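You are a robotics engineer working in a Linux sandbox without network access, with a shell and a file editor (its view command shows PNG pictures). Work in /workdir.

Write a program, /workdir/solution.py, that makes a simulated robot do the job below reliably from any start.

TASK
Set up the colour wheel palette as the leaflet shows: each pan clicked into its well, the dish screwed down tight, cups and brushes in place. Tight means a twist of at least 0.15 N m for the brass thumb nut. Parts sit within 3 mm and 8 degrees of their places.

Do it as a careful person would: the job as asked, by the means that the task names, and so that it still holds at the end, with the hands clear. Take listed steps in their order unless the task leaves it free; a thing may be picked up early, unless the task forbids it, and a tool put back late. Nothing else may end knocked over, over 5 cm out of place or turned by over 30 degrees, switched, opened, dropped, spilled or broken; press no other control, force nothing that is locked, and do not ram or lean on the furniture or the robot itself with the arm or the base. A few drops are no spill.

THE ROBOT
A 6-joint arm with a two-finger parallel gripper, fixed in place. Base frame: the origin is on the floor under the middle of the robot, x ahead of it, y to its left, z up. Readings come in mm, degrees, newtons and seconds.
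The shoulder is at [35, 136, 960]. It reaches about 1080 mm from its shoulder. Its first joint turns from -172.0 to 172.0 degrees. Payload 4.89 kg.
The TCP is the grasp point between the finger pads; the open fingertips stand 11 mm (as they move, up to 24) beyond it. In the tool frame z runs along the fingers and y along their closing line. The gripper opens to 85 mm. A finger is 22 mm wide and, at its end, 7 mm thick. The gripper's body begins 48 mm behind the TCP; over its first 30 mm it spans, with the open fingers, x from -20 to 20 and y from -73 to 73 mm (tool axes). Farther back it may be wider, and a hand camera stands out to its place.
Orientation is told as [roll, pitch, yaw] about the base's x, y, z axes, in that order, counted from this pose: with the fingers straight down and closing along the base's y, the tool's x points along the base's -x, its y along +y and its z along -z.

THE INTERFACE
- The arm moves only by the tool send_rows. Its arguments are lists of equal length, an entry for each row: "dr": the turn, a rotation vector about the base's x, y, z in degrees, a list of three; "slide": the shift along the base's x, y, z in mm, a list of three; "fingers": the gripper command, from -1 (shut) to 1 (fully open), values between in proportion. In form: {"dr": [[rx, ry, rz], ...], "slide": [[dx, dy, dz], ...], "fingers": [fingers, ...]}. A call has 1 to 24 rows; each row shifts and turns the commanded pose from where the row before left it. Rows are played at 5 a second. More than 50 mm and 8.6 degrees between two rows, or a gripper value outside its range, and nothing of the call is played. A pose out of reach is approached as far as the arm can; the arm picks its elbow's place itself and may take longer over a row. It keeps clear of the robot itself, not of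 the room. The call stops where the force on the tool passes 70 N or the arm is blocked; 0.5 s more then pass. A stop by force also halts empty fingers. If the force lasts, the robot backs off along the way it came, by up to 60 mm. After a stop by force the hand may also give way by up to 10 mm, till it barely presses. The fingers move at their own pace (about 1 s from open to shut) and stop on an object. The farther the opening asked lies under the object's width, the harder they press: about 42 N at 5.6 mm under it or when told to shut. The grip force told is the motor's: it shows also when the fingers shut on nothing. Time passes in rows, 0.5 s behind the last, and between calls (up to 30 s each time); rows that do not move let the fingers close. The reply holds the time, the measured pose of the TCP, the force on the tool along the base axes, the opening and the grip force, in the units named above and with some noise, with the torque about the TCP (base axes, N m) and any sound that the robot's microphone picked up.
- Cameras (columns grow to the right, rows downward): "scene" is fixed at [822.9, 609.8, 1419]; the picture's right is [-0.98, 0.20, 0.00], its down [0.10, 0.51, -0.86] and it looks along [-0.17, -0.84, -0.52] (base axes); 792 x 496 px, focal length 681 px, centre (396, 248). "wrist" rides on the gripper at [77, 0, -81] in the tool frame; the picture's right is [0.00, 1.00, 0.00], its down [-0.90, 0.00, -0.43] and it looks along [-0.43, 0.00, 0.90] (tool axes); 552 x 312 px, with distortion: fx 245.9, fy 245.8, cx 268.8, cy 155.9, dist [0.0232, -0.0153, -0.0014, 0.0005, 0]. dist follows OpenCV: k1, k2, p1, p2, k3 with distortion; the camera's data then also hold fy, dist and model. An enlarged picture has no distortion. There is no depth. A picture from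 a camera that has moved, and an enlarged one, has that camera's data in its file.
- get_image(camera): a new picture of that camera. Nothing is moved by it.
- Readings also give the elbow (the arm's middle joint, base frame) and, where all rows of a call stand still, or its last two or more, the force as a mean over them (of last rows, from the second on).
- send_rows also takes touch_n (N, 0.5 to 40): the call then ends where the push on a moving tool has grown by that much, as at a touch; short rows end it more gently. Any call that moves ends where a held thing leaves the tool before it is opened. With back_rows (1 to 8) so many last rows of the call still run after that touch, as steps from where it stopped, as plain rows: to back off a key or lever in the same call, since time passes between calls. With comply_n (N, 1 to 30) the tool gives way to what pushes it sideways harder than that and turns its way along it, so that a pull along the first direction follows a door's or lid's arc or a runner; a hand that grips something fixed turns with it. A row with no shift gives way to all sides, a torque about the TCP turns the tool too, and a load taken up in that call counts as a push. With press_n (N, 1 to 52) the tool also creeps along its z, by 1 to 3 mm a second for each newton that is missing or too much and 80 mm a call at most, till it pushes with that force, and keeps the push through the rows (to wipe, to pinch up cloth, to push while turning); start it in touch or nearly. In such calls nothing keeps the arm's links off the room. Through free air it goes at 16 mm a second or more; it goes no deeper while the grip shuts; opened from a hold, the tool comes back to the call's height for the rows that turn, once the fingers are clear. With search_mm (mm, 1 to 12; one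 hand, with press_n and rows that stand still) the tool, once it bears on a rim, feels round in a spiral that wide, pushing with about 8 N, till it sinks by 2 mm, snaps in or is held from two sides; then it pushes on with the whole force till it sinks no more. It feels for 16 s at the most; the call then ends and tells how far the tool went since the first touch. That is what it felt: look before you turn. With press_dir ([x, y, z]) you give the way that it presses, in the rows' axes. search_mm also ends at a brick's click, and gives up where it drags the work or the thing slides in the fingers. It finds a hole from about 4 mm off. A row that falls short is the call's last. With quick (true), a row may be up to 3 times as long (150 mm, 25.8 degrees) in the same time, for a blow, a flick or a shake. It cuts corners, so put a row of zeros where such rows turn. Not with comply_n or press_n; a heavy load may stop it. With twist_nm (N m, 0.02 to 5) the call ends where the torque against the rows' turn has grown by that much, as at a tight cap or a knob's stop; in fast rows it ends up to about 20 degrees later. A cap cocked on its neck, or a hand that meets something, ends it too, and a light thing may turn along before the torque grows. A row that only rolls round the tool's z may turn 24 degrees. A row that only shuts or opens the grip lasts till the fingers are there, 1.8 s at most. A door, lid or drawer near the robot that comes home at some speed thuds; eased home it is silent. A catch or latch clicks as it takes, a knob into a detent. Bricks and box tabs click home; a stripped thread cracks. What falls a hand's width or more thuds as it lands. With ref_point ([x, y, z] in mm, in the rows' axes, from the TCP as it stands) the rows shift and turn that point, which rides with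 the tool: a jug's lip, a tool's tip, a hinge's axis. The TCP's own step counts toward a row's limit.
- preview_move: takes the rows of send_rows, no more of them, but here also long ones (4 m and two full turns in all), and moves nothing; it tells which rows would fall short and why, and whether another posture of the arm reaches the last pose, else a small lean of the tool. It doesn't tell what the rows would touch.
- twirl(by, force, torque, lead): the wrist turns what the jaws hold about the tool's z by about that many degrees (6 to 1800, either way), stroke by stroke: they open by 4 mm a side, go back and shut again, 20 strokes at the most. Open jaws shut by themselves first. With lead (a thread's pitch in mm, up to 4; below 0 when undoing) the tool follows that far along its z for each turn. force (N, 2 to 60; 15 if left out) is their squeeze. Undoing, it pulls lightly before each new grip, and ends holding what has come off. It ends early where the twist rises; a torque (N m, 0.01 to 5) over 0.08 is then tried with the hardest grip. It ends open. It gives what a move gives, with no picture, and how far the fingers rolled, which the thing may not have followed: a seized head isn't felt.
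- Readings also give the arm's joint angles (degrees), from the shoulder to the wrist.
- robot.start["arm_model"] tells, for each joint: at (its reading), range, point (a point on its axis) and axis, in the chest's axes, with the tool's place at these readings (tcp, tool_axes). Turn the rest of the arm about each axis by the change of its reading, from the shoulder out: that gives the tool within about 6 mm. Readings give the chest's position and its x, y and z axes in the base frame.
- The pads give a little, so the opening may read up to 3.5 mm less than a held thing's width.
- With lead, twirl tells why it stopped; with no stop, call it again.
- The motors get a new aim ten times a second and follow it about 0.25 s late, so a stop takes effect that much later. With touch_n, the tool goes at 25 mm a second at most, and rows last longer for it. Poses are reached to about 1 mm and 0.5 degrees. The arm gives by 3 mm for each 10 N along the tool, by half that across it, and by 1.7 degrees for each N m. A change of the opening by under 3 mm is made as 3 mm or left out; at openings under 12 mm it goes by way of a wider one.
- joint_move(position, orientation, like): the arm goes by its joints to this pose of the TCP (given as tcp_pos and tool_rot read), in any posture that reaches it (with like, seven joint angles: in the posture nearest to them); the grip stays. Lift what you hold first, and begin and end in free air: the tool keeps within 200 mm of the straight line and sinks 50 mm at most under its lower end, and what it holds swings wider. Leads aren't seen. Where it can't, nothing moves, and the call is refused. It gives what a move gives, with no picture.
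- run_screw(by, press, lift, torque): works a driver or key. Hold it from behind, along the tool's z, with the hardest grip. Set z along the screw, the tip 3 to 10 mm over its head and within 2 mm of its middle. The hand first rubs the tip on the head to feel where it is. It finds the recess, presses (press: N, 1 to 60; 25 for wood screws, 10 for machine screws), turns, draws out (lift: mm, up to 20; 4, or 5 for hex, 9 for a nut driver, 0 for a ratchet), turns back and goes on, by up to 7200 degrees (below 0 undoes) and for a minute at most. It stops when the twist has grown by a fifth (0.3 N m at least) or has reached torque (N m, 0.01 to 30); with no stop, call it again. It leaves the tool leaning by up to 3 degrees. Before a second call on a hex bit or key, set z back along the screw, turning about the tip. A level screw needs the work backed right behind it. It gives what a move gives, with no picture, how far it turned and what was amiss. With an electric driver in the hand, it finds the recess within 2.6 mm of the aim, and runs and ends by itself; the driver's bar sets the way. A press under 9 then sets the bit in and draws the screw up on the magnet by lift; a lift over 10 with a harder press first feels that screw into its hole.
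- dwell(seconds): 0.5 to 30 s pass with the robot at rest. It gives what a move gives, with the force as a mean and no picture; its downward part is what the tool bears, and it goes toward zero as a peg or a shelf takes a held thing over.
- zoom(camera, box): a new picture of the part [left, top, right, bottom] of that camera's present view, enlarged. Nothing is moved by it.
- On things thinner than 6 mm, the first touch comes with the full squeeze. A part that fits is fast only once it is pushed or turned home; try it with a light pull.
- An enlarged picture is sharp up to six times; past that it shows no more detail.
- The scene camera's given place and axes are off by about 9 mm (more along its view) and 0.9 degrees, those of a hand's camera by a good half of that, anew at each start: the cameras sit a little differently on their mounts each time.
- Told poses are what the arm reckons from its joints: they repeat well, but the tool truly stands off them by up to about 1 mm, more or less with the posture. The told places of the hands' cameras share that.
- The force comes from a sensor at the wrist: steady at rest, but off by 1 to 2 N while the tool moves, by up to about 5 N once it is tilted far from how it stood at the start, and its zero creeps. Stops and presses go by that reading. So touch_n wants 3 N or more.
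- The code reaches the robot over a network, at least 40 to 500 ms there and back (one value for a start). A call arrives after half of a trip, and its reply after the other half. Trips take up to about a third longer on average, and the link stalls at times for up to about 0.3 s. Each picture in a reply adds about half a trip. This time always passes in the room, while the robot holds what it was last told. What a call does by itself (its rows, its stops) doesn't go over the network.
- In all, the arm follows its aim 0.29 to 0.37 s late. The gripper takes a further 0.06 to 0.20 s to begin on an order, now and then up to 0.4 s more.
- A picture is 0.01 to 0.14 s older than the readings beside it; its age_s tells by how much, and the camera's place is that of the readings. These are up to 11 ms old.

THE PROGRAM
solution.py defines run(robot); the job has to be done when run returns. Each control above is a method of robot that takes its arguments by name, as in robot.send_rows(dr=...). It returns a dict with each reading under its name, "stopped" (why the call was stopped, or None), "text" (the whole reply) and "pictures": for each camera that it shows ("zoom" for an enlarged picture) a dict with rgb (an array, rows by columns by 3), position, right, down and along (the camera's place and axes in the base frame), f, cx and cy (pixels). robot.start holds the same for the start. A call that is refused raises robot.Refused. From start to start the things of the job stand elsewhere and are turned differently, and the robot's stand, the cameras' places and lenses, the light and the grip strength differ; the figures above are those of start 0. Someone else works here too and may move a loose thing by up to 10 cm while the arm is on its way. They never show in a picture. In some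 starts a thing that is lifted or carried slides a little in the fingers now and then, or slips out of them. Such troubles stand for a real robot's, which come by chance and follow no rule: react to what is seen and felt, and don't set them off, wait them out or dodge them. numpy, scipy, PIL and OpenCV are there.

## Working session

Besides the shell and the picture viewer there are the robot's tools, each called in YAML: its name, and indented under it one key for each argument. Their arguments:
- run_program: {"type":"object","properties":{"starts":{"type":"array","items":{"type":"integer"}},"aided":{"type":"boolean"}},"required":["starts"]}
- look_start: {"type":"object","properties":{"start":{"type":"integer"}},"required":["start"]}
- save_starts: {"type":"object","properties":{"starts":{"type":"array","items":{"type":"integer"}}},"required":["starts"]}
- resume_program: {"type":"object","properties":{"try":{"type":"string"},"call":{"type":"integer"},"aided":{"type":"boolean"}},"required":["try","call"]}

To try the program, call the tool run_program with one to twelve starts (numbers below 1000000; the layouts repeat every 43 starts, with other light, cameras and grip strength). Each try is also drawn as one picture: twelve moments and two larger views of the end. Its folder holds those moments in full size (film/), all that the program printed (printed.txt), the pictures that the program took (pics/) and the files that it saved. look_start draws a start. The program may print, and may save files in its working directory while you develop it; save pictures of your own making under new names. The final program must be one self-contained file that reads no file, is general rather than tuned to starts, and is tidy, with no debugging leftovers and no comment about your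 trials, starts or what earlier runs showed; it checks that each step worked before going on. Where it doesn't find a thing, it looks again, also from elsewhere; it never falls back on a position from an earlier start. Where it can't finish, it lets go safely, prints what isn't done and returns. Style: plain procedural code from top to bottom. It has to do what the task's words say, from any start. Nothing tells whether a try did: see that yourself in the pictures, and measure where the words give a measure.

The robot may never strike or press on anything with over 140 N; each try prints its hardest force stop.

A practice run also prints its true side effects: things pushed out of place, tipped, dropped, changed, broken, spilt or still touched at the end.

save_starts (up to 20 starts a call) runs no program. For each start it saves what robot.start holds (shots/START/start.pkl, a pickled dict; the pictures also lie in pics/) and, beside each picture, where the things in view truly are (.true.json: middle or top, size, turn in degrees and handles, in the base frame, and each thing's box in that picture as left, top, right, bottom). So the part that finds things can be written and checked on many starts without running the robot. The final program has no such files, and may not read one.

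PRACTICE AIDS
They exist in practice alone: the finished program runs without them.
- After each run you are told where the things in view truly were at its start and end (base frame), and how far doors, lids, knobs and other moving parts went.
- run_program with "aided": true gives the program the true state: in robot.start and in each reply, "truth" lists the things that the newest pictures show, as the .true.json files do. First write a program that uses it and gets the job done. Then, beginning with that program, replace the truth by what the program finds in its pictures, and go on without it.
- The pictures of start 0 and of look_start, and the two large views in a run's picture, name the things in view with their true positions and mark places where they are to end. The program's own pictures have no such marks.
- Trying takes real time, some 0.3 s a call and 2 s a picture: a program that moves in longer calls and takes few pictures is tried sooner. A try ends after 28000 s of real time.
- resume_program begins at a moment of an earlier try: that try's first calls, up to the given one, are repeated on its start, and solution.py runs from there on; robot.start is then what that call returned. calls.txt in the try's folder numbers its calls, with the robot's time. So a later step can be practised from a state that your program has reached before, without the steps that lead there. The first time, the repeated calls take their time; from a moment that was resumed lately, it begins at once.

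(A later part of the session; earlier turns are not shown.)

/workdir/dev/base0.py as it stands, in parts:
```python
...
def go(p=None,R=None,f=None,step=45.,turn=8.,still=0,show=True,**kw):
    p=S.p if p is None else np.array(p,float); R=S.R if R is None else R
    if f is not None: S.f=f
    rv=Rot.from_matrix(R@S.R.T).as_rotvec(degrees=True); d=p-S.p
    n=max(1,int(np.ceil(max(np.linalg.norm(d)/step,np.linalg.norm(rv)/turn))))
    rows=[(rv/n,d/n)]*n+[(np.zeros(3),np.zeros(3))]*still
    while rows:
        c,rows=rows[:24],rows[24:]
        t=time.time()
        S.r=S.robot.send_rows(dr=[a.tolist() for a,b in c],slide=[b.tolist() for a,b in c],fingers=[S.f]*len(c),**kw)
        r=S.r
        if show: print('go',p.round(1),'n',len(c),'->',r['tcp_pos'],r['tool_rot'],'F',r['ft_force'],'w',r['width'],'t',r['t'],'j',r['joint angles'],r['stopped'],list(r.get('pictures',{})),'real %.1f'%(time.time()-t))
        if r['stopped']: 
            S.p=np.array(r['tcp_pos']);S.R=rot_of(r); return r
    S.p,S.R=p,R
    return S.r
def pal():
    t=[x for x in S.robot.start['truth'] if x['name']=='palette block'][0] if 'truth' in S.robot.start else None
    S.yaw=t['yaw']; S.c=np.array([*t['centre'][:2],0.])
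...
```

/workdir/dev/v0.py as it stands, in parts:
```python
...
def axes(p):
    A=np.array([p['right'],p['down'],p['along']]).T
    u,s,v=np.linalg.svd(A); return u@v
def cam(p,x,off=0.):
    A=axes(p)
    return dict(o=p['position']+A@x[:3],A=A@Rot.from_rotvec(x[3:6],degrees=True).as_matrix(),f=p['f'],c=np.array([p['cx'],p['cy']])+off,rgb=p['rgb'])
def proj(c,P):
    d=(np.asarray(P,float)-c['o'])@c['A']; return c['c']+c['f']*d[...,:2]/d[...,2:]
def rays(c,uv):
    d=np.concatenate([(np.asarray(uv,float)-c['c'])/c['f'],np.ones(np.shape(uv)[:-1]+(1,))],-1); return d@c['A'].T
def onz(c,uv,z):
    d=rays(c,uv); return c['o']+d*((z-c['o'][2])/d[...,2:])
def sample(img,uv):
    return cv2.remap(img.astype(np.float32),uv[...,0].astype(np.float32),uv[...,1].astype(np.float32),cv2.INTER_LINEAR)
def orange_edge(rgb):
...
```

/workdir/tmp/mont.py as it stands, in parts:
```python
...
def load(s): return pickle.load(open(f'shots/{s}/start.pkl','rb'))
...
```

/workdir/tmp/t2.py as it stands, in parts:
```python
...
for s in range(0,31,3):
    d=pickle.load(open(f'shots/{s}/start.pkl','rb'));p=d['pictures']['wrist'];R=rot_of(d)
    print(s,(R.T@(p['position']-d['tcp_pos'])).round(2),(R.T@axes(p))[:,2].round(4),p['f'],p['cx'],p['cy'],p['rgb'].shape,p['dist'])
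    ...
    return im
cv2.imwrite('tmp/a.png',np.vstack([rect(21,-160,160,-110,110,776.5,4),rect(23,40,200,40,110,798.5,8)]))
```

View /workdir/tmp/c.png

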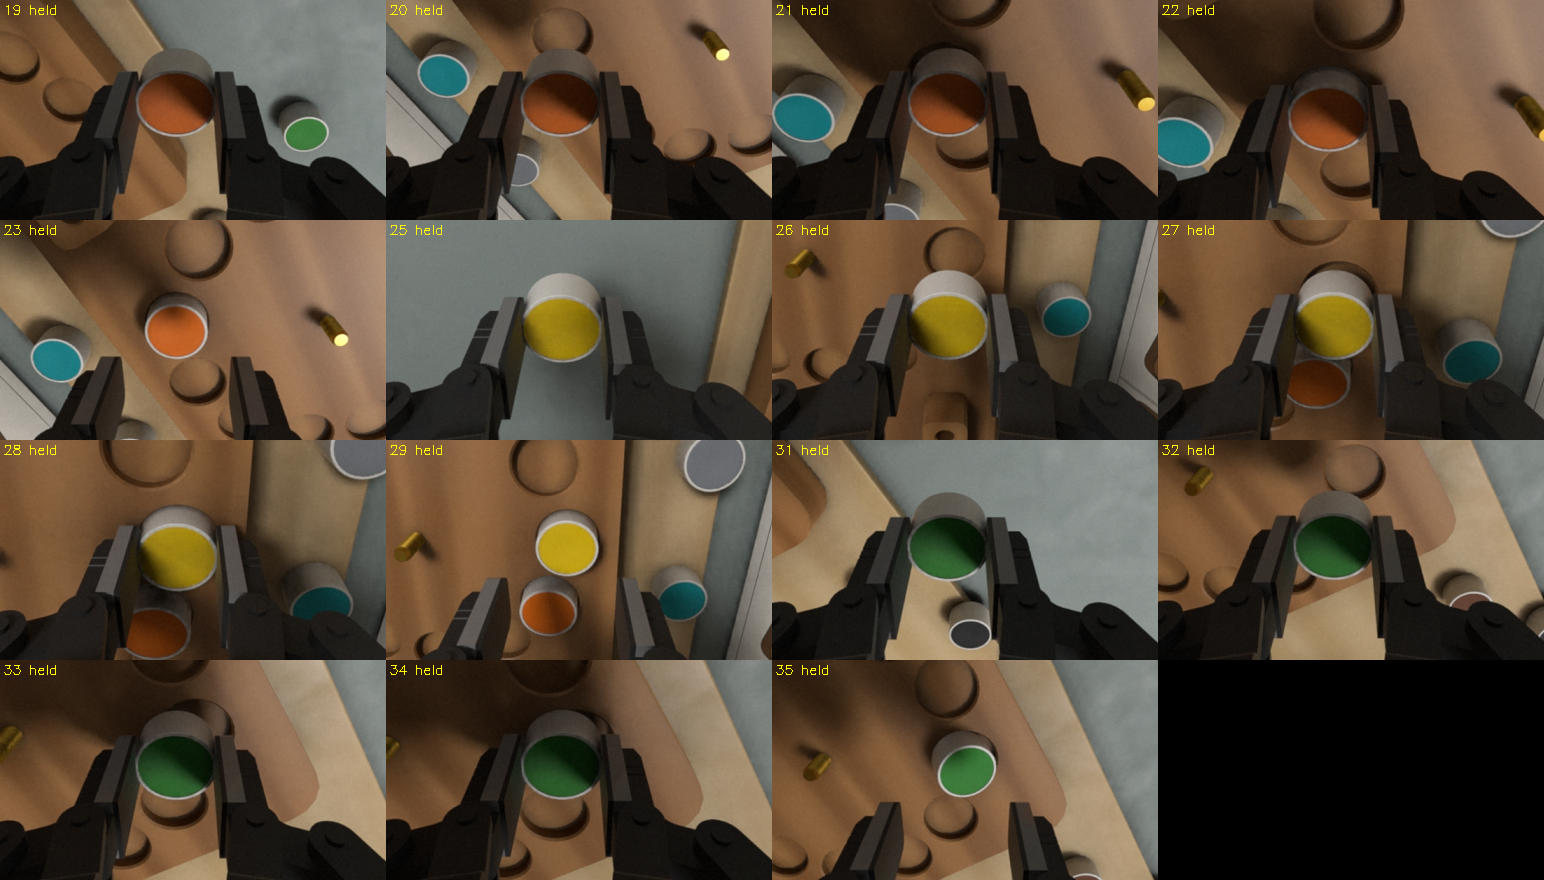

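```bash
cd /workdir; cat > tmp/t3.py <<'E'
import sys,json; sys.path.insert(0,'dev')
from v0 import *
def Rz(a): return Rot.from_euler('z',a,degrees=True).as_matrix()
def rect(s,x0,x1,y0,y1,z,sc):
    d=pickle.load(open(f'shots/{s}/start.pkl','rb'))
    t=[x for x in json.load(open(f'shots/{s}/pics/000_scene.true.json'))['things'] if x['name']=='palette block'][0]
    X,Y=np.meshgrid(np.arange(x0,x1,1/sc),np.arange(y1,y0,-1/sc))
    P=np.stack([X,Y,X*0+z],-1)@Rz(t['yaw']).T+[*t['centre'][:2],0]
    c=cam(d['pictures']['scene'],np.zeros(6),-.5)
    return sample(c['rgb'],proj(c,P)),c,t
M=np.median([rect(s,-700,800,-600,600,749,1)[0] for s in range(31)],0)
im=np.clip(M*1.3,0,255).astype(np.uint8)[:,:,::-1].copy()
for a in range(-700,800,100): cv2.line(im,(a+700,0),(a+700,1200),(0,255,255)); cv2.putText(im,str(a),(a+700,18),0,.45,(0,255,255))
for a in range(-600,600,100): cv2.line(im,(0,600-a),(1500,600-a),(0,255,255)); cv2.putText(im,str(a),(5,600-a),0,.45,(0,255,255))
cv2.imwrite('tmp/a.png',im)
for s in range(31):
    _,c,t=rect(s,0,1,0,1,0,1); print(s,((c['o']-[*t['centre'][:2],0])@Rz(t['yaw'])).round(),end='; ')
# triangulate leaflet corners and shelf edge from hand-picked pixels
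def tri(obs):
    A=np.zeros((3,3));b=np.zeros(3)
    for s,uv in obs:
        _,c,t=rect(s,0,1,0,1,0,1); R=Rz(t['yaw']);o=(c['o']-[*t['centre'][:2],0])@R;d=rays(c,np.array(uv,float))@R;d/=np.linalg.norm(d)
        Pm=np.eye(3)-np.outer(d,d);A+=Pm;b+=Pm@o
    return np.linalg.solve(A,b).round()
print()
print('TL',tri([(0,(56,154)),(1,(152,183)),(2,(37,189)),(3,(135,114)),(7,(72,95)),(8,(162,108))]))
print('TR',tri([(0,(246,88)),(1,(289,79)),(2,(171,76)),(3,(335,56)),(8,(346,43))]))
print('BL',tri([(0,(148,318)),(1,(241,311)),(2,(177,325)),(3,(215,281)),(7,(185,245)),(8,(236,260))]))
print('BR',tri([(0,(313,221)),(1,(381,192)),(2,(262,192)),(3,(388,195)),(7,(358,117)),(8,(398,174))]))
print('corner',tri([(0,(353,139)),(1,(366,87)),(2,(237,108)),(3,(452,108)),(8,(454,85))]))
def shelf(x):
    out=[]
    for s,uv in [(1,(0,250)),(1,(330,0)),(2,(0,74)),(2,(110,0)),(4,(0,203)),(4,(298,0)),(6,(0,165)),(6,(240,0)),(7,(0,57)),(7,(88,0)),(10,(0,185)),(10,(272,0)),(5,(0,48)),(5,(122,0))]:
        _,c,t=rect(s,0,1,0,1,0,1); R=Rz(t['yaw']);o=(c['o']-[*t['centre'][:2],0])@R;d=rays(c,np.array(uv,float))@R
        n=np.cross(d,[1,0,0]);n/=np.linalg.norm(n);out.append(n@(np.array([0,*x])-o))
    return out
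s=least_squares(shelf,[200,1200]);print('shelf lower front edge',s.x,np.round(s.fun))
E
python3 tmp/t3.py
```

```text
0 [-773. -645. 1419.]; 1 [-834. -494. 1782.]; 2 [-790. -274. 1465.]; 3 [-606. -721. 1469.]; 4 [-959. -580. 1744.]; 5 [-783. -232. 1388.]; 6 [-674. -343. 1549.]; 7 [-379. -496. 1691.]; 8 [-554. -621. 1500.]; 9 [-517. -479. 1557.]; 10 [-650. -391. 1601.]; 11 [-562. -454. 1695.]; 12 [-733. -341. 1414.]; 13 [-746. -633. 1449.]; 14 [-718. -491. 1516.]; 15 [-1070.  -387.  1610.]; 16 [-635. -645. 1927.]; 17 [-690. -513. 1444.]; 18 [-613. -713. 1440.]; 19 [-837. -635. 1872.]; 20 [-579. -324. 1706.]; 21 [-681. -402. 1503.]; 22 [-1051.  -640.  1542.]; 23 [ 505. -511. 1668.]; 24 [-624. -287. 1660.]; 25 [-504. -579. 1665.]; 26 [-536. -467. 1681.]; 27 [-598. -629. 1613.]; 28 [-553. -263. 1722.]; 29 [-611. -516. 1545.]; 30 [-833. -660. 1679.]; 
TL [-198.  355.  992.]
TR [227. 356. 986.]
BL [-188.  214.  716.]
BR [214. 173. 746.]
corner [702. 451. 692.]
shelf lower front edge [ 101.54321214 1282.78846421] [  1.   6.   3.  11.  10.  36. -10.  -2.  -7.   1. -21. -18.  -7.  -6.]
```

View /workdir/tmp/a.png

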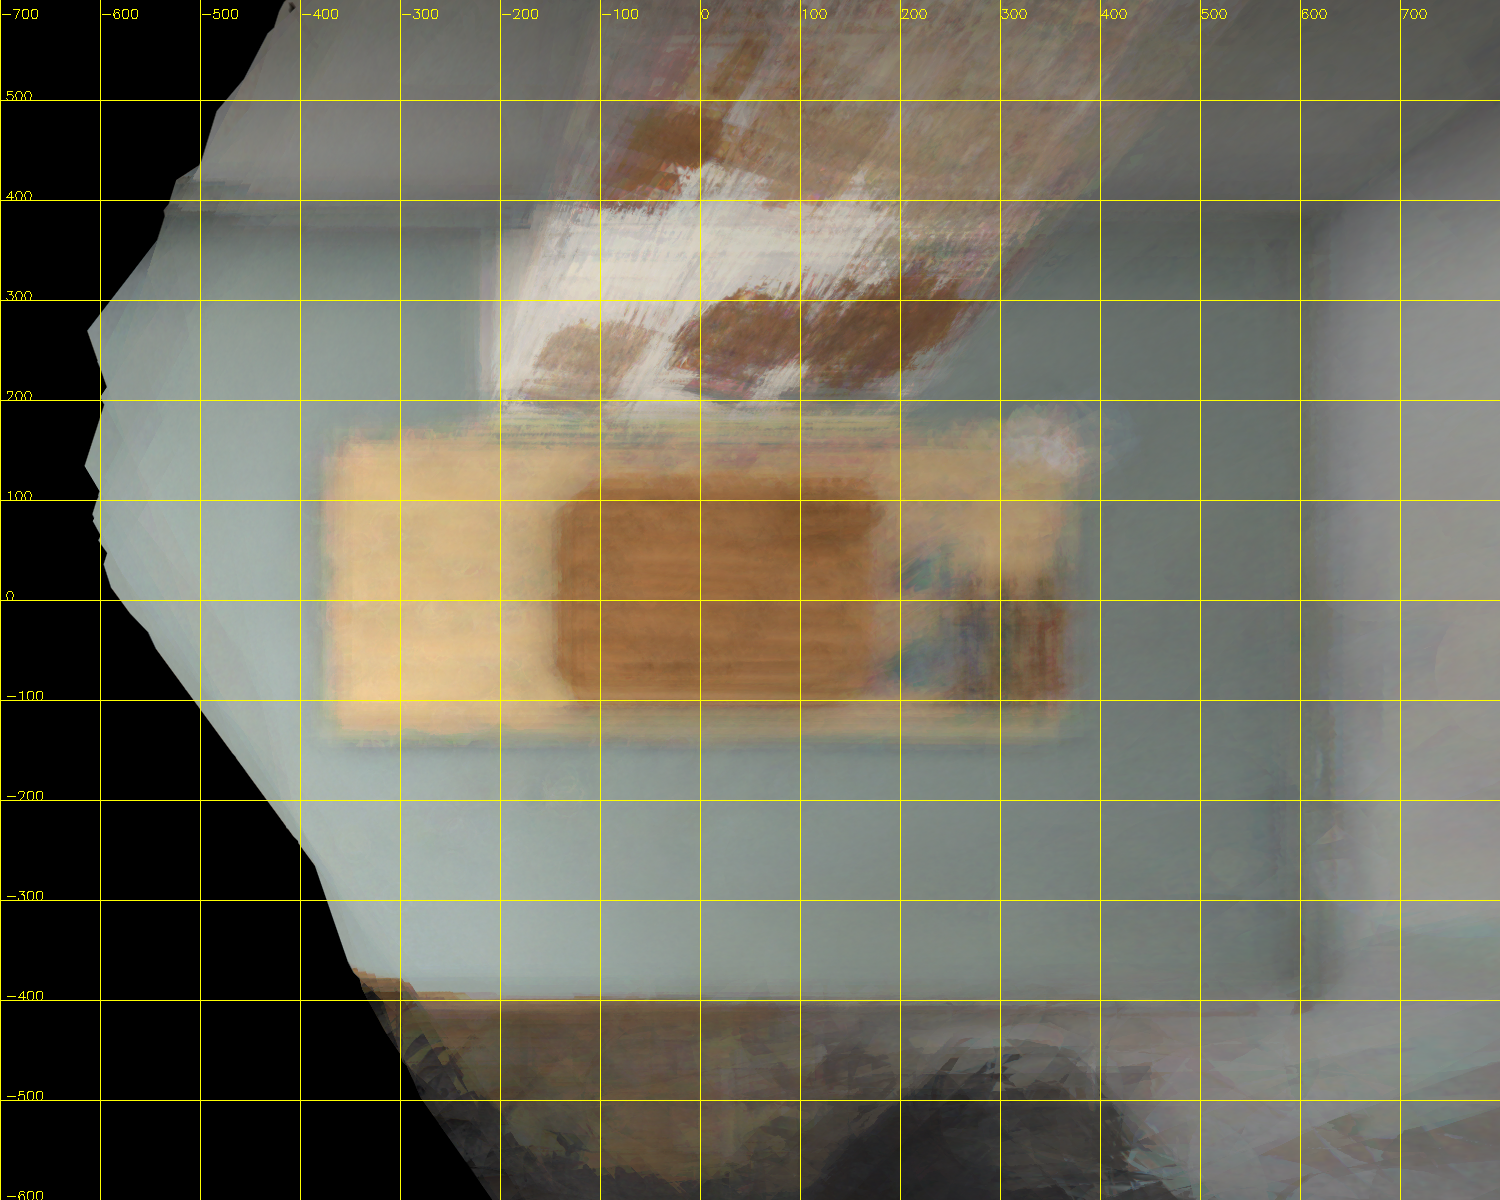

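```bash
cd /workdir; cat > tmp/t4.py <<'E'
import sys,json,time; sys.path.insert(0,'dev')
from v0 import *
def Rz(a): return Rot.from_euler('z',a,degrees=True).as_matrix()
def coarse(c):
    s=6.
    img=cv2.GaussianBlur(c['rgb'].astype(np.float32),(0,0),1.)
    warm=np.clip(np.log((img[...,0]+4)/(img[...,2]+4)),-.3,1.3)
    g=np.arange(-1500,1500,s); X,Y=np.meshgrid(g,g)
    P=np.stack([X,Y,X*0+758],-1)
    uv=proj(c,P); front=(P-c['o'])@c['A'][:,2]>100
    top=sample(warm,uv)*front
    u,v=np.meshgrid(np.arange(-420,421,s),np.arange(-420,421,s))
    best=[]
    for yaw in range(-180,180,3):
        x,y,_=np.moveaxis(np.stack([u,v,0*u],-1)@Rz(yaw),-1,0)
        T=(.6*((abs(x)<365)&(y>-130)&(y<155))+.4*((abs(x)<145)&(abs(y)<105)))
        m=(abs(x)<410)&(y>-200)&(y<175)
        T=((T-T[m].mean())*m).astype(np.float32); m=m.astype(np.float32)
        f=lambda a,k: cv2.filter2D(a,-1,k,borderType=cv2.BORDER_CONSTANT)
        var=f(top*top,m)-f(top,m)**2/m.sum()
        sc=f(top,T)/np.sqrt((np.maximum(var,0)+.005*m.sum())*(T*T).sum())
        sc[(X*-np.sin(np.radians(yaw))+Y*np.cos(np.radians(yaw)))<200]=-1
        i=np.unravel_index(sc.argmax(),sc.shape); best.append((sc[i],X[i],Y[i],yaw))
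    return max(best)
for s in range(31):
    d=pickle.load(open(f'shots/{s}/start.pkl','rb'))
    t=[x for x in json.load(open(f'shots/{s}/pics/000_scene.true.json'))['things'] if x['name']=='palette block'][0]
    t0=time.time();b=coarse(cam(d['pictures']['scene'],np.zeros(6),-.5))
    print(s,round(b[0],2),b[1]-t['centre'][0],b[2]-t['centre'][1],b[3]-t['yaw'],round(time.time()-t0,1))
L=pickle.load(open('runs/006_start7/log.pkl','rb'))
V=[l for l in L if l['tag']=='pan']
E=[orange_edge(l['pic']['rgb']) for l in V]
for mode in (0,1):
    ps=[dict(l['pic']) for l in V]
    if mode:
        for p,l in zip(ps,V):
            Rt=axes(p)@np.array([[0,-.9028,-.4301],[1,0,0],[0,-.4301,.9028]]).T
            p['position']=np.array(l['r']['tcp_pos'])+Rt@[77,0,-80.7]
    def res(x): return np.concatenate([np.linalg.norm(onz(cam(p,x,-.5),e,x[8])[:,:2]-x[6:8],axis=1)-x[9] for p,e in zip(ps,E)])
    s=least_squares(res,np.r_[np.zeros(6),443,276,757,13.5]);print(s.x.round(3),s.fun.std())
E
python3 tmp/t4.py
```

```text
0 0.81 12.0 33.0 0.0 3.0
1 0.82 5.0 20.0 0.0 2.8
2 0.84 24.0 3.0 0.0 3.3
3 0.81 -13.0 28.0 0.0 3.0
4 0.77 -6.0 -45.0 0.0 2.9
5 0.81 -7.0 -2.0 0.0 2.7
6 0.84 5.0 14.0 0.0 2.9
7 0.84 -1.0 -18.0 0.0 2.8
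8 0.81 -20.0 -3.0 0.0 2.7
9 0.8 7.0 -8.0 0.0 3.1
10 0.84 -9.0 22.0 0.0 3.1
11 0.83 -9.0 -8.0 0.0 3.0
12 0.79 12.0 -7.0 0.0 2.9
13 0.81 -18.0 27.0 0.0 2.7
14 0.83 -1.0 -3.0 0.0 2.7
15 0.82 -21.0 26.0 0.0 2.8
16 0.8 -18.0 -15.0 0.0 2.8
17 0.82 -7.0 33.0 0.0 2.4
18 0.75 7.0 -18.0 0.0 2.4
19 0.84 6.0 39.0 0.0 2.4
20 0.85 29.0 14.0 0.0 2.5
21 0.83 -1.0 16.0 0.0 2.6
22 0.7 21.0 -38.0 0.0 2.5
23 0.83 5.0 -20.0 0.0 2.7
24 0.79 35.0 -20.0 3.0 2.6
25 0.83 29.0 1.0 0.0 2.7
26 0.83 -13.0 9.0 0.0 2.6
27 0.81 7.0 34.0 0.0 2.6
28 0.86 -1.0 14.0 0.0 2.5
29 0.8 24.0 -3.0 0.0 2.5
30 0.77 21.0 4.0 0.0 2.4
[ 7.74600e+00 -7.42000e-01  7.15000e-01  5.30000e-02 -5.84000e-01
  6.12000e-01  4.42349e+02  2.76757e+02  7.56444e+02  1.32020e+01] 0.08465195530719237
[ 5.52400e+00  1.63900e+00  4.36000e+00  7.29000e-01  9.90000e-02
 -1.95000e-01  4.42669e+02  2.76253e+02  7.56740e+02  1.28750e+01] 0.07721709235277313
```

```bash
cd /workdir; cat > dev/p1.py <<'E'
"""Set up the colour wheel palette: pans, dish, thumb nut, cups and brushes.

Lengths are in mm and angles in degrees. The kit's frame has its origin under
the middle of the block, x towards the cup wells and y towards the leaflet.
"""
from types import SimpleNamespace

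import cv2
import numpy as np
from scipy.optimize import least_squares, linear_sum_assignment
from scipy.spatial.transform import Rotation

# The kit and the station, in the kit's frame.
TABLE_Z, BOARD_Z, BLOCK_Z, WELL_Z, HOLDER_Z = 740., 749., 777., 771., 799.
BOARD = (-365., 365., -130., 155.)
BLOCK = (-140., 140., -100., 100.)
HOLDER = (56., 132., 57., 83.)
STUD = np.array([-40., 0.])
WHEEL_RADIUS = 75.

# The arm and the hand.
UP = np.array([0., 0., 1.])
FINGERS_DOWN = np.diag([-1., 1., -1.])
WRIST_TO_TCP, WRIST_LINK, WRIST_SIDE, ARM_REACH = 242., 100., 134., 811.
CAMERA_PLACE = np.array([77., 0., -80.7])
CAMERA_AXES = np.array([[0., -.9028, -.4301], [1., 0., 0.], [0., -.4301, .9028]])
TRAVEL_Z = 880.

arm = SimpleNamespace()
kit = SimpleNamespace()


class Trouble(Exception):
    """A step can't be carried on as planned."""


# ---------------------------------------------------------------- geometry

def unit(v):
    return v / np.linalg.norm(v, axis=-1, keepdims=True)


def turn(vector):
    """Rotation matrix of a rotation vector."""
    return Rotation.from_rotvec(np.array(vector, float), degrees=True).as_matrix()


def turn_of(matrix):
    """Rotation vector of a rotation matrix."""
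    return Rotation.from_matrix(matrix).as_rotvec(degrees=True)


def angle_between(a, b):
    return np.degrees(np.arctan2(np.linalg.norm(np.cross(a, b)), np.dot(a, b)))


def swing(a, b):
    """The shortest rotation that takes direction a to direction b."""
    axis = np.cross(a, b)
    if np.linalg.norm(axis) < 1e-9:
        axis = np.cross(a, [.6, .8, 0.])
    return turn(unit(axis) * angle_between(a, b))


def wrap(angle):
    return (angle + 180.) % 360. - 180.


def level(angle):
    """The level unit vector with this bearing."""
    return np.array([np.cos(np.radians(angle)), np.sin(np.radians(angle)), 0.])


def bearing(v):
    return np.degrees(np.arctan2(v[1], v[0]))


def gap(a, b):
    """Level distance between two points."""
    return np.hypot(a[0] - b[0], a[1] - b[1])


def from_kit(x, y, z):
    return kit.origin + turn(UP * kit.yaw) @ np.array([x, y, z], float)


def to_kit(points):
    return (np.asarray(points, float) - kit.origin) @ turn(UP * kit.yaw)


def box_distance(points, box):
    """Signed level distance of kit-frame points from a box (x0, x1, y0, y1)."""
    dx = np.maximum(box[0] - points[..., 0], points[..., 0] - box[1])
    dy = np.maximum(box[2] - points[..., 1], points[..., 1] - box[3])
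    return np.hypot(np.maximum(dx, 0), np.maximum(dy, 0)) + np.minimum(np.maximum(dx, dy), 0)


# ------------------------------------------------------------------ motion

def hand_axes(heading, tilt=0.):
    """Tool axes with the camera looking along heading and the fingers tilted that way."""
    return turn(UP * heading) @ turn([0., -tilt, 0.]) @ FINGERS_DOWN


def hand_pose():
    reading = arm.reading
    axes = Rotation.from_euler('xyz', reading['tool_rot'], degrees=True).as_matrix()
    return np.array(reading['tcp_pos']) + arm.offset, axes @ FINGERS_DOWN


def posture(place, axes):
    """Shoulder-to-wrist distance and the last joint's angle for a tool pose."""
    wrist = place - WRIST_TO_TCP * axes[:, 2] - arm.shoulder
    first = bearing(wrist) - np.degrees(np.arcsin(min(1., WRIST_SIDE / np.hypot(*wrist[:2]))))
    side = level(first + 90.)
    outward = unit(np.cross(axes[:, 2], side))
    stretch = np.linalg.norm(wrist - WRIST_LINK * outward - WRIST_SIDE * side)
    roll = np.degrees(np.arctan2(outward @ axes[:, 1], -outward @ axes[:, 0]))
    return stretch, roll


def reachable(place, axes):
    stretch, roll = posture(place, axes)
    return 230. < stretch < ARM_REACH and abs(roll) < 168.


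def send(turns, slides, **options):
    """Play rows, and tell why they were stopped, if they were."""
    for i in range(0, len(turns), 24):
        part = slice(i, i + 24)
        arm.reading = arm.robot.send_rows(
            dr=np.array(turns[part], float).tolist(), slide=np.array(slides[part], float).tolist(),
            fingers=[arm.fingers] * len(turns[part]), **options)
        if arm.reading['stopped']:
            dbg('STOP', arm.reading['stopped'], arm.reading['tcp_pos'])  #dbg
            break
    return arm.reading['stopped']


def path_to(place, axes, step):
    """Poses along a straight line, rolling the way that the last joint allows."""
    ends = []
    for p, r in (hand_pose(), (place, axes)):
        lean = swing(-UP, r[:, 2])
        heading = bearing(-(lean.T @ r)[:, 0])
        ahead = bearing(p - arm.shoulder) - posture(p, r)[1]
        ends.append(np.r_[p, turn_of(lean), ahead + wrap(heading - ahead)])
    change = ends[1] - ends[0]
    count = int(max(np.linalg.norm(change[:3]) / step, np.linalg.norm(change[3:]) / 7.5)) + 1
    between = np.linspace(ends[0], ends[1], count + 1)
    return [(b[:3], turn(b[3:6]) @ hand_axes(b[6])) for b in between]


def move(place, axes=None, step=40., rest=0, **options):
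    """Go straight to a pose, and tell why the move was stopped, if it was."""
    poses = path_to(np.array(place, float), hand_pose()[1] if axes is None else axes, step)
    turns = [turn_of(b[1] @ a[1].T) for a, b in zip(poses, poses[1:])]
    slides = [b[0] - a[0] for a, b in zip(poses, poses[1:])]
    return send(turns + [np.zeros(3)] * rest, slides + [np.zeros(3)] * rest, **options)


def shift(vector, step=40., rest=0, **options):
    """Shift the commanded pose, and tell why the move was stopped, if it was."""
    count = int(np.linalg.norm(vector) / step) + 1
    slides = [np.array(vector, float) / count] * count + [np.zeros(3)] * rest
    return send(np.zeros((len(slides), 3)), slides, **options)


def settle(place, axes, tolerance=.35):
    """Make up for what the joints' friction leaves of a move."""
    for _ in range(4):
        now, now_axes = hand_pose()
        if np.linalg.norm(place - now) < tolerance and np.linalg.norm(turn_of(axes @ now_axes.T)) < .35:
            return
        move(place, axes, rest=1)


def set_opening(width):
    arm.fingers = float(np.clip(width / 42.5 - 1., -1., 1.))
    send(np.zeros((1, 3)), np.zeros((1, 3)))
    return arm.reading['width']


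def fingertip(width):
    """How far the fingertips stand beyond the TCP at this opening."""
    return 24. - 57.15 * (.995 - np.sqrt(1. - (width / 114.3 - .1) ** 2))


# ----------------------------------------------------------------- cameras

def camera_of(picture, correction=np.zeros(6)):
    """A pinhole camera with its picture; correction is a shift and a turn in its own axes."""
    told = Rotation.from_matrix(np.array([picture[k] for k in ('right', 'down', 'along')]).T).as_matrix()
    return SimpleNamespace(
        place=picture['position'] + told @ correction[:3], axes=told @ turn(correction[3:]),
        f=picture['f'], centre=np.array([picture['cx'], picture['cy']]) - .5,
        image=picture['rgb'].astype(np.float32), picture=picture)


def project(camera, points):
    local = (np.asarray(points, float) - camera.place) @ camera.axes
    return camera.centre + camera.f * local[..., :2] / np.maximum(local[..., 2:], 1.)


def rays(camera, pixels):
    flat = (np.asarray(pixels, float) - camera.centre) / camera.f
    return unit(np.concatenate([flat, np.ones_like(flat[..., :1])], -1) @ camera.axes.T)


def on_plane(camera, pixels, point, normal=UP):
    """Where the pixels' rays meet a plane."""
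    directions = rays(camera, pixels)
    return camera.place + directions * ((point - camera.place) @ normal / (directions @ normal))[..., None]


def sample(image, pixels):
    """Picture values at a grid of pixels; NaN outside the picture."""
    pixels = pixels.astype(np.float32)
    return cv2.remap(image, pixels[..., 0], pixels[..., 1], cv2.INTER_LINEAR,
                     borderMode=cv2.BORDER_CONSTANT, borderValue=(np.nan,) * 4)


def wrist_camera(place, axes):
    """The whole view of the wrist camera at a tool pose, without a picture."""
    lens = arm.robot.start['pictures']['wrist']
    told = axes @ CAMERA_AXES
    return SimpleNamespace(
        place=place + axes @ CAMERA_PLACE + told @ arm.correction[:3], axes=told @ turn(arm.correction[3:]),
        f=lens['f'], centre=np.array([lens['cx'], lens['cy']]), size=np.array(lens['rgb'].shape[1::-1]))


def snap(point=None, span=None, pixel=None, zoom=1.):
    """An enlarged wrist picture, round a pixel, or span high round a point."""
    view = wrist_camera(*hand_pose())
    if point is not None:
        pixel = project(view, point)
        depth = (point - view.place) @ view.axes[:, 2]
        zoom = np.clip(view.size[1] * depth / (view.f * span), 1., 6.)
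    half = view.size / zoom / 2
    middle = np.clip(view.size / 2 if pixel is None else pixel, half, view.size - half)
    box = [int(round(v)) for v in (*(middle - half), *(middle + half))]
    picture = arm.robot.zoom(camera='wrist', box=box)['pictures']['zoom']
    dbg_pic(picture)  #dbg
    told = camera_of(picture)
    offset = told.place - told.axes @ CAMERA_AXES.T @ CAMERA_PLACE - arm.reading['tcp_pos']
    if np.linalg.norm(offset) < 2.:
        arm.offset = offset
    return camera_of(picture, arm.correction)


def warmth(image):
    """Red over blue: about 0 for the table, 0.6 for the board and 1 for the block."""
    return np.log((image[..., 0] + 4.) / (image[..., 2] + 4.))


def peaks(strength, positions):
    """Position and height of the highest peak in each row; height 0 where there is none."""
    usable = np.isfinite(strength).all(1)
    strength = np.nan_to_num(strength)
    at = strength.argmax(1)
    usable &= (at > 0) & (at < strength.shape[1] - 1)
    height = strength.max(1)
    near = abs(np.arange(strength.shape[1]) - at[:, None]) <= 6
    weight = np.maximum(strength - .5 * height[:, None], 0.) * near + 1e-9 * near
    return (weight * positions).sum(1) / weight.sum(1), height * usable


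# --------------------------------------------------------------- the block

def match_plan(camera, z, middle, half, step, yaws, plan):
    """Best fit of a plan of warmth, plan(kit points) -> (values, mask), to a picture."""
    grid = np.arange(-half, half, step)
    points = np.stack(np.meshgrid(grid + middle[0], grid + middle[1], [z]), -1)[:, :, 0]
    warm = np.clip(warmth(cv2.GaussianBlur(camera.image, (0, 0), 1.)), -.3, 1.3)
    top = np.nan_to_num(sample(warm, project(camera, points)))
    reach = np.arange(-70, 71) * step
    patch = np.stack(np.meshgrid(reach, reach, [0.]), -1)[:, :, 0]
    best = (-1., None, None)
    for yaw in yaws:
        values, mask = plan(patch @ turn(UP * yaw))
        values = (values - values[mask].mean()) * mask
        fit, total, squares = (cv2.filter2D(a, -1, k.astype(np.float32), borderType=cv2.BORDER_CONSTANT)
                               for a, k in ((top, values), (top, mask), (top * top, mask)))
        spread = np.maximum(squares - total ** 2 / mask.sum(), 0.) + .005 * mask.sum()
        score = fit / np.sqrt(spread * (values ** 2).sum())
        score[points @ level(yaw + 90.) < 200.] = -1.
        at = np.unravel_index(score.argmax(), score.shape)
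        if score[at] > best[0]:
            best = (score[at], points[at] * [1., 1., 0.], yaw)
    return best


def station_plan(points):
    values = .6 * (box_distance(points, BOARD) < 0) + .4 * (box_distance(points, BLOCK) < 5)
    return values, box_distance(points, (-410., 410., -200., 175.)) < 0


def block_plan(points):
    return 1. * (box_distance(points, BLOCK) < 0), abs(box_distance(points, BLOCK)) < 22.


def outline_edges(camera, search):
    """Pixels on the four sides of the block's top, and for each the number of its side."""
    pixels, sides = [], []
    across = np.linspace(-search, search, int(search * 8) + 1)
    eye = to_kit(camera.place)
    for side, limit in enumerate(BLOCK):
        axis = side // 2
        if eye[axis] * np.sign(limit) > abs(limit):
            continue
        local = np.full((60, len(across), 3), BLOCK_Z)
        local[..., axis] = limit + across
        local[..., 1 - axis] = np.linspace(-1, 1, 60)[:, None] * (BLOCK[3 - 2 * axis] - 24.)
        world = local @ turn(UP * kit.yaw).T + kit.origin
        strip = sample(cv2.GaussianBlur(camera.image, (0, 0), .7), project(camera, world))
        at, height = peaks(np.linalg.norm(np.gradient(strip, axis=1), axis=2), across)
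        inside = strip[:, 0 if limit > 0 else -1]
        good = (height > 1.) & (warmth(inside) > .45)
        local = local[:, 0]
        local[:, axis] = limit + at
        pixels.append(project(camera, local[good] @ turn(UP * kit.yaw).T + kit.origin))
        sides.append(np.full(good.sum(), side))
    return np.concatenate(pixels), np.concatenate(sides)


def fit_block(pictures, calibrate):
    """Fit the block's pose, and on request the camera's mounting, to the block's outline."""
    for search in (10., 5., 2.):
        edges = [outline_edges(camera_of(p, arm.correction), search) for p in pictures]
        cameras = [camera_of(p) for p in pictures]

        def misses(x):
            out = []
            for told, (pixels, sides) in zip(cameras, edges):
                camera = SimpleNamespace(place=told.place + told.axes @ x[4:7], axes=told.axes @ turn(x[7:]),
                                         f=told.f, centre=told.centre)
                local = (on_plane(camera, pixels, UP * (BLOCK_Z + x[2])) - x[:3]) @ turn(UP * x[3])
                out.append(local[np.arange(len(sides)), sides // 2] - np.array(BLOCK)[sides])
            return np.concatenate(out)

        guess = np.r_[kit.origin, kit.yaw, arm.correction]
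        free = np.arange(10) if calibrate else np.array([0, 1, 3])

        def fill(values):
            x = guess.copy()
            x[free] = values
            return x

        fit = least_squares(lambda v: misses(fill(v)), guess[free], loss='cauchy', f_scale=search / 8.)
        x = fill(fit.x)
        kit.origin, kit.yaw, arm.correction = x[:3], x[3], x[4:]
    sides = np.concatenate([s for _, s in edges])
    close = abs(fit.fun) < .8
    dbg('block', x.round(2), 'inl', close.sum(), len(close), 'rms', fit.fun[close].std().round(3))  #dbg
    return close.mean() > .6 and min((close & (sides // 2 == axis)).sum() for axis in (0, 1)) > 20
E
cat > dev/dbg.py <<'E'
import pickle as _pk, time as _tm
_LOG=[]; _T0=_tm.time()
def dbg(*a):
    print('[%d %.0f]'%(len(_LOG),arm.reading['t']),*a)
def dbg_pic(p):
    import inspect
    tag='/'.join(f.function for f in inspect.stack(0)[2:5])
    _LOG.append(dict(tag=tag,pic=p,r={k:arm.reading[k] for k in ('t','tcp_pos','tool_rot','width')},corr=arm.correction.copy(),kit=(getattr(kit,'origin',None),getattr(kit,'yaw',None))))
def dbg_save():
    L=[]
    for l in _LOG:
        p=dict(l['pic']); p['rgb']=cv2.imencode('.png',p['rgb'])[1]; L.append(dict(l,pic=p))
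    _pk.dump(L,open('log.pkl','wb')); print('real',round(_tm.time()-_T0))
E
cat > dev/e1.py <<'E'
def eye_pose(eye, heading, tilt):
    axes = hand_axes(heading, tilt)
    return eye - axes @ CAMERA_PLACE, axes
def run(robot):
    arm.robot=robot; arm.reading=robot.start; arm.offset=np.zeros(3); arm.correction=np.zeros(6); arm.fingers=1.
    arm.shoulder=np.array(robot.start['chest position'])+robot.start['arm_model']['point'][0]
    sc,kit.origin,kit.yaw=match_plan(camera_of(robot.start['pictures']['scene']),758.,[0,0],1500.,6.,range(-180,180,3),station_plan)
    dbg(sc,kit.origin,kit.yaw, posture(*hand_pose()), robot.start['joint angles'])
    p,R=hand_pose(); move([p[0],p[1],920.])
    def view(x,y,z,h,t):
        for k in range(30):
            p,R=eye_pose(from_kit(x,y,z)-k*10*unit((from_kit(x,y,z)-arm.shoulder)*[1,1,0]),kit.yaw+90+h,t)
            if reachable(p,R): break
        move(p,R,rest=2); dbg('view',k,np.round(posture(*hand_pose()),1),arm.reading['joint angles'],(hand_pose()[0]-p).round(1))
    view(0,-70,1010,0,-15)
    c=snap()
    sc,kit.origin,kit.yaw=match_plan(c,BLOCK_Z,kit.origin,260.,2.5,kit.yaw+np.arange(-6,6.1,1.),block_plan)
    dbg(sc,kit.origin,kit.yaw)
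    pics=[]
    for x,y,z,h,t in ((0,-70,1000,0,-15),(20,-80,930,0,0),(-110,-30,950,-80,0),(-60,60,960,-130,-5),(60,60,960,160,0),(110,-30,950,80,0),(40,-40,930,30,-20)):
        view(x,y,z,h,t)
        pics.append(snap().picture)
    print(fit_block(pics,True))
    for x,y in ((270,-260),(270,-20),(0,-20),(-280,-60),(-280,-320),(0,-320)):
        view(x,y,1000,0,0)
        for u,v in ((150,85),(402,85),(150,227),(402,227)): snap(pixel=np.array([u,v]),zoom=1.8)
    dbg_save()
E
cat dev/p1.py dev/dbg.py dev/e1.py > solution.py
```

```text
(no output)
```

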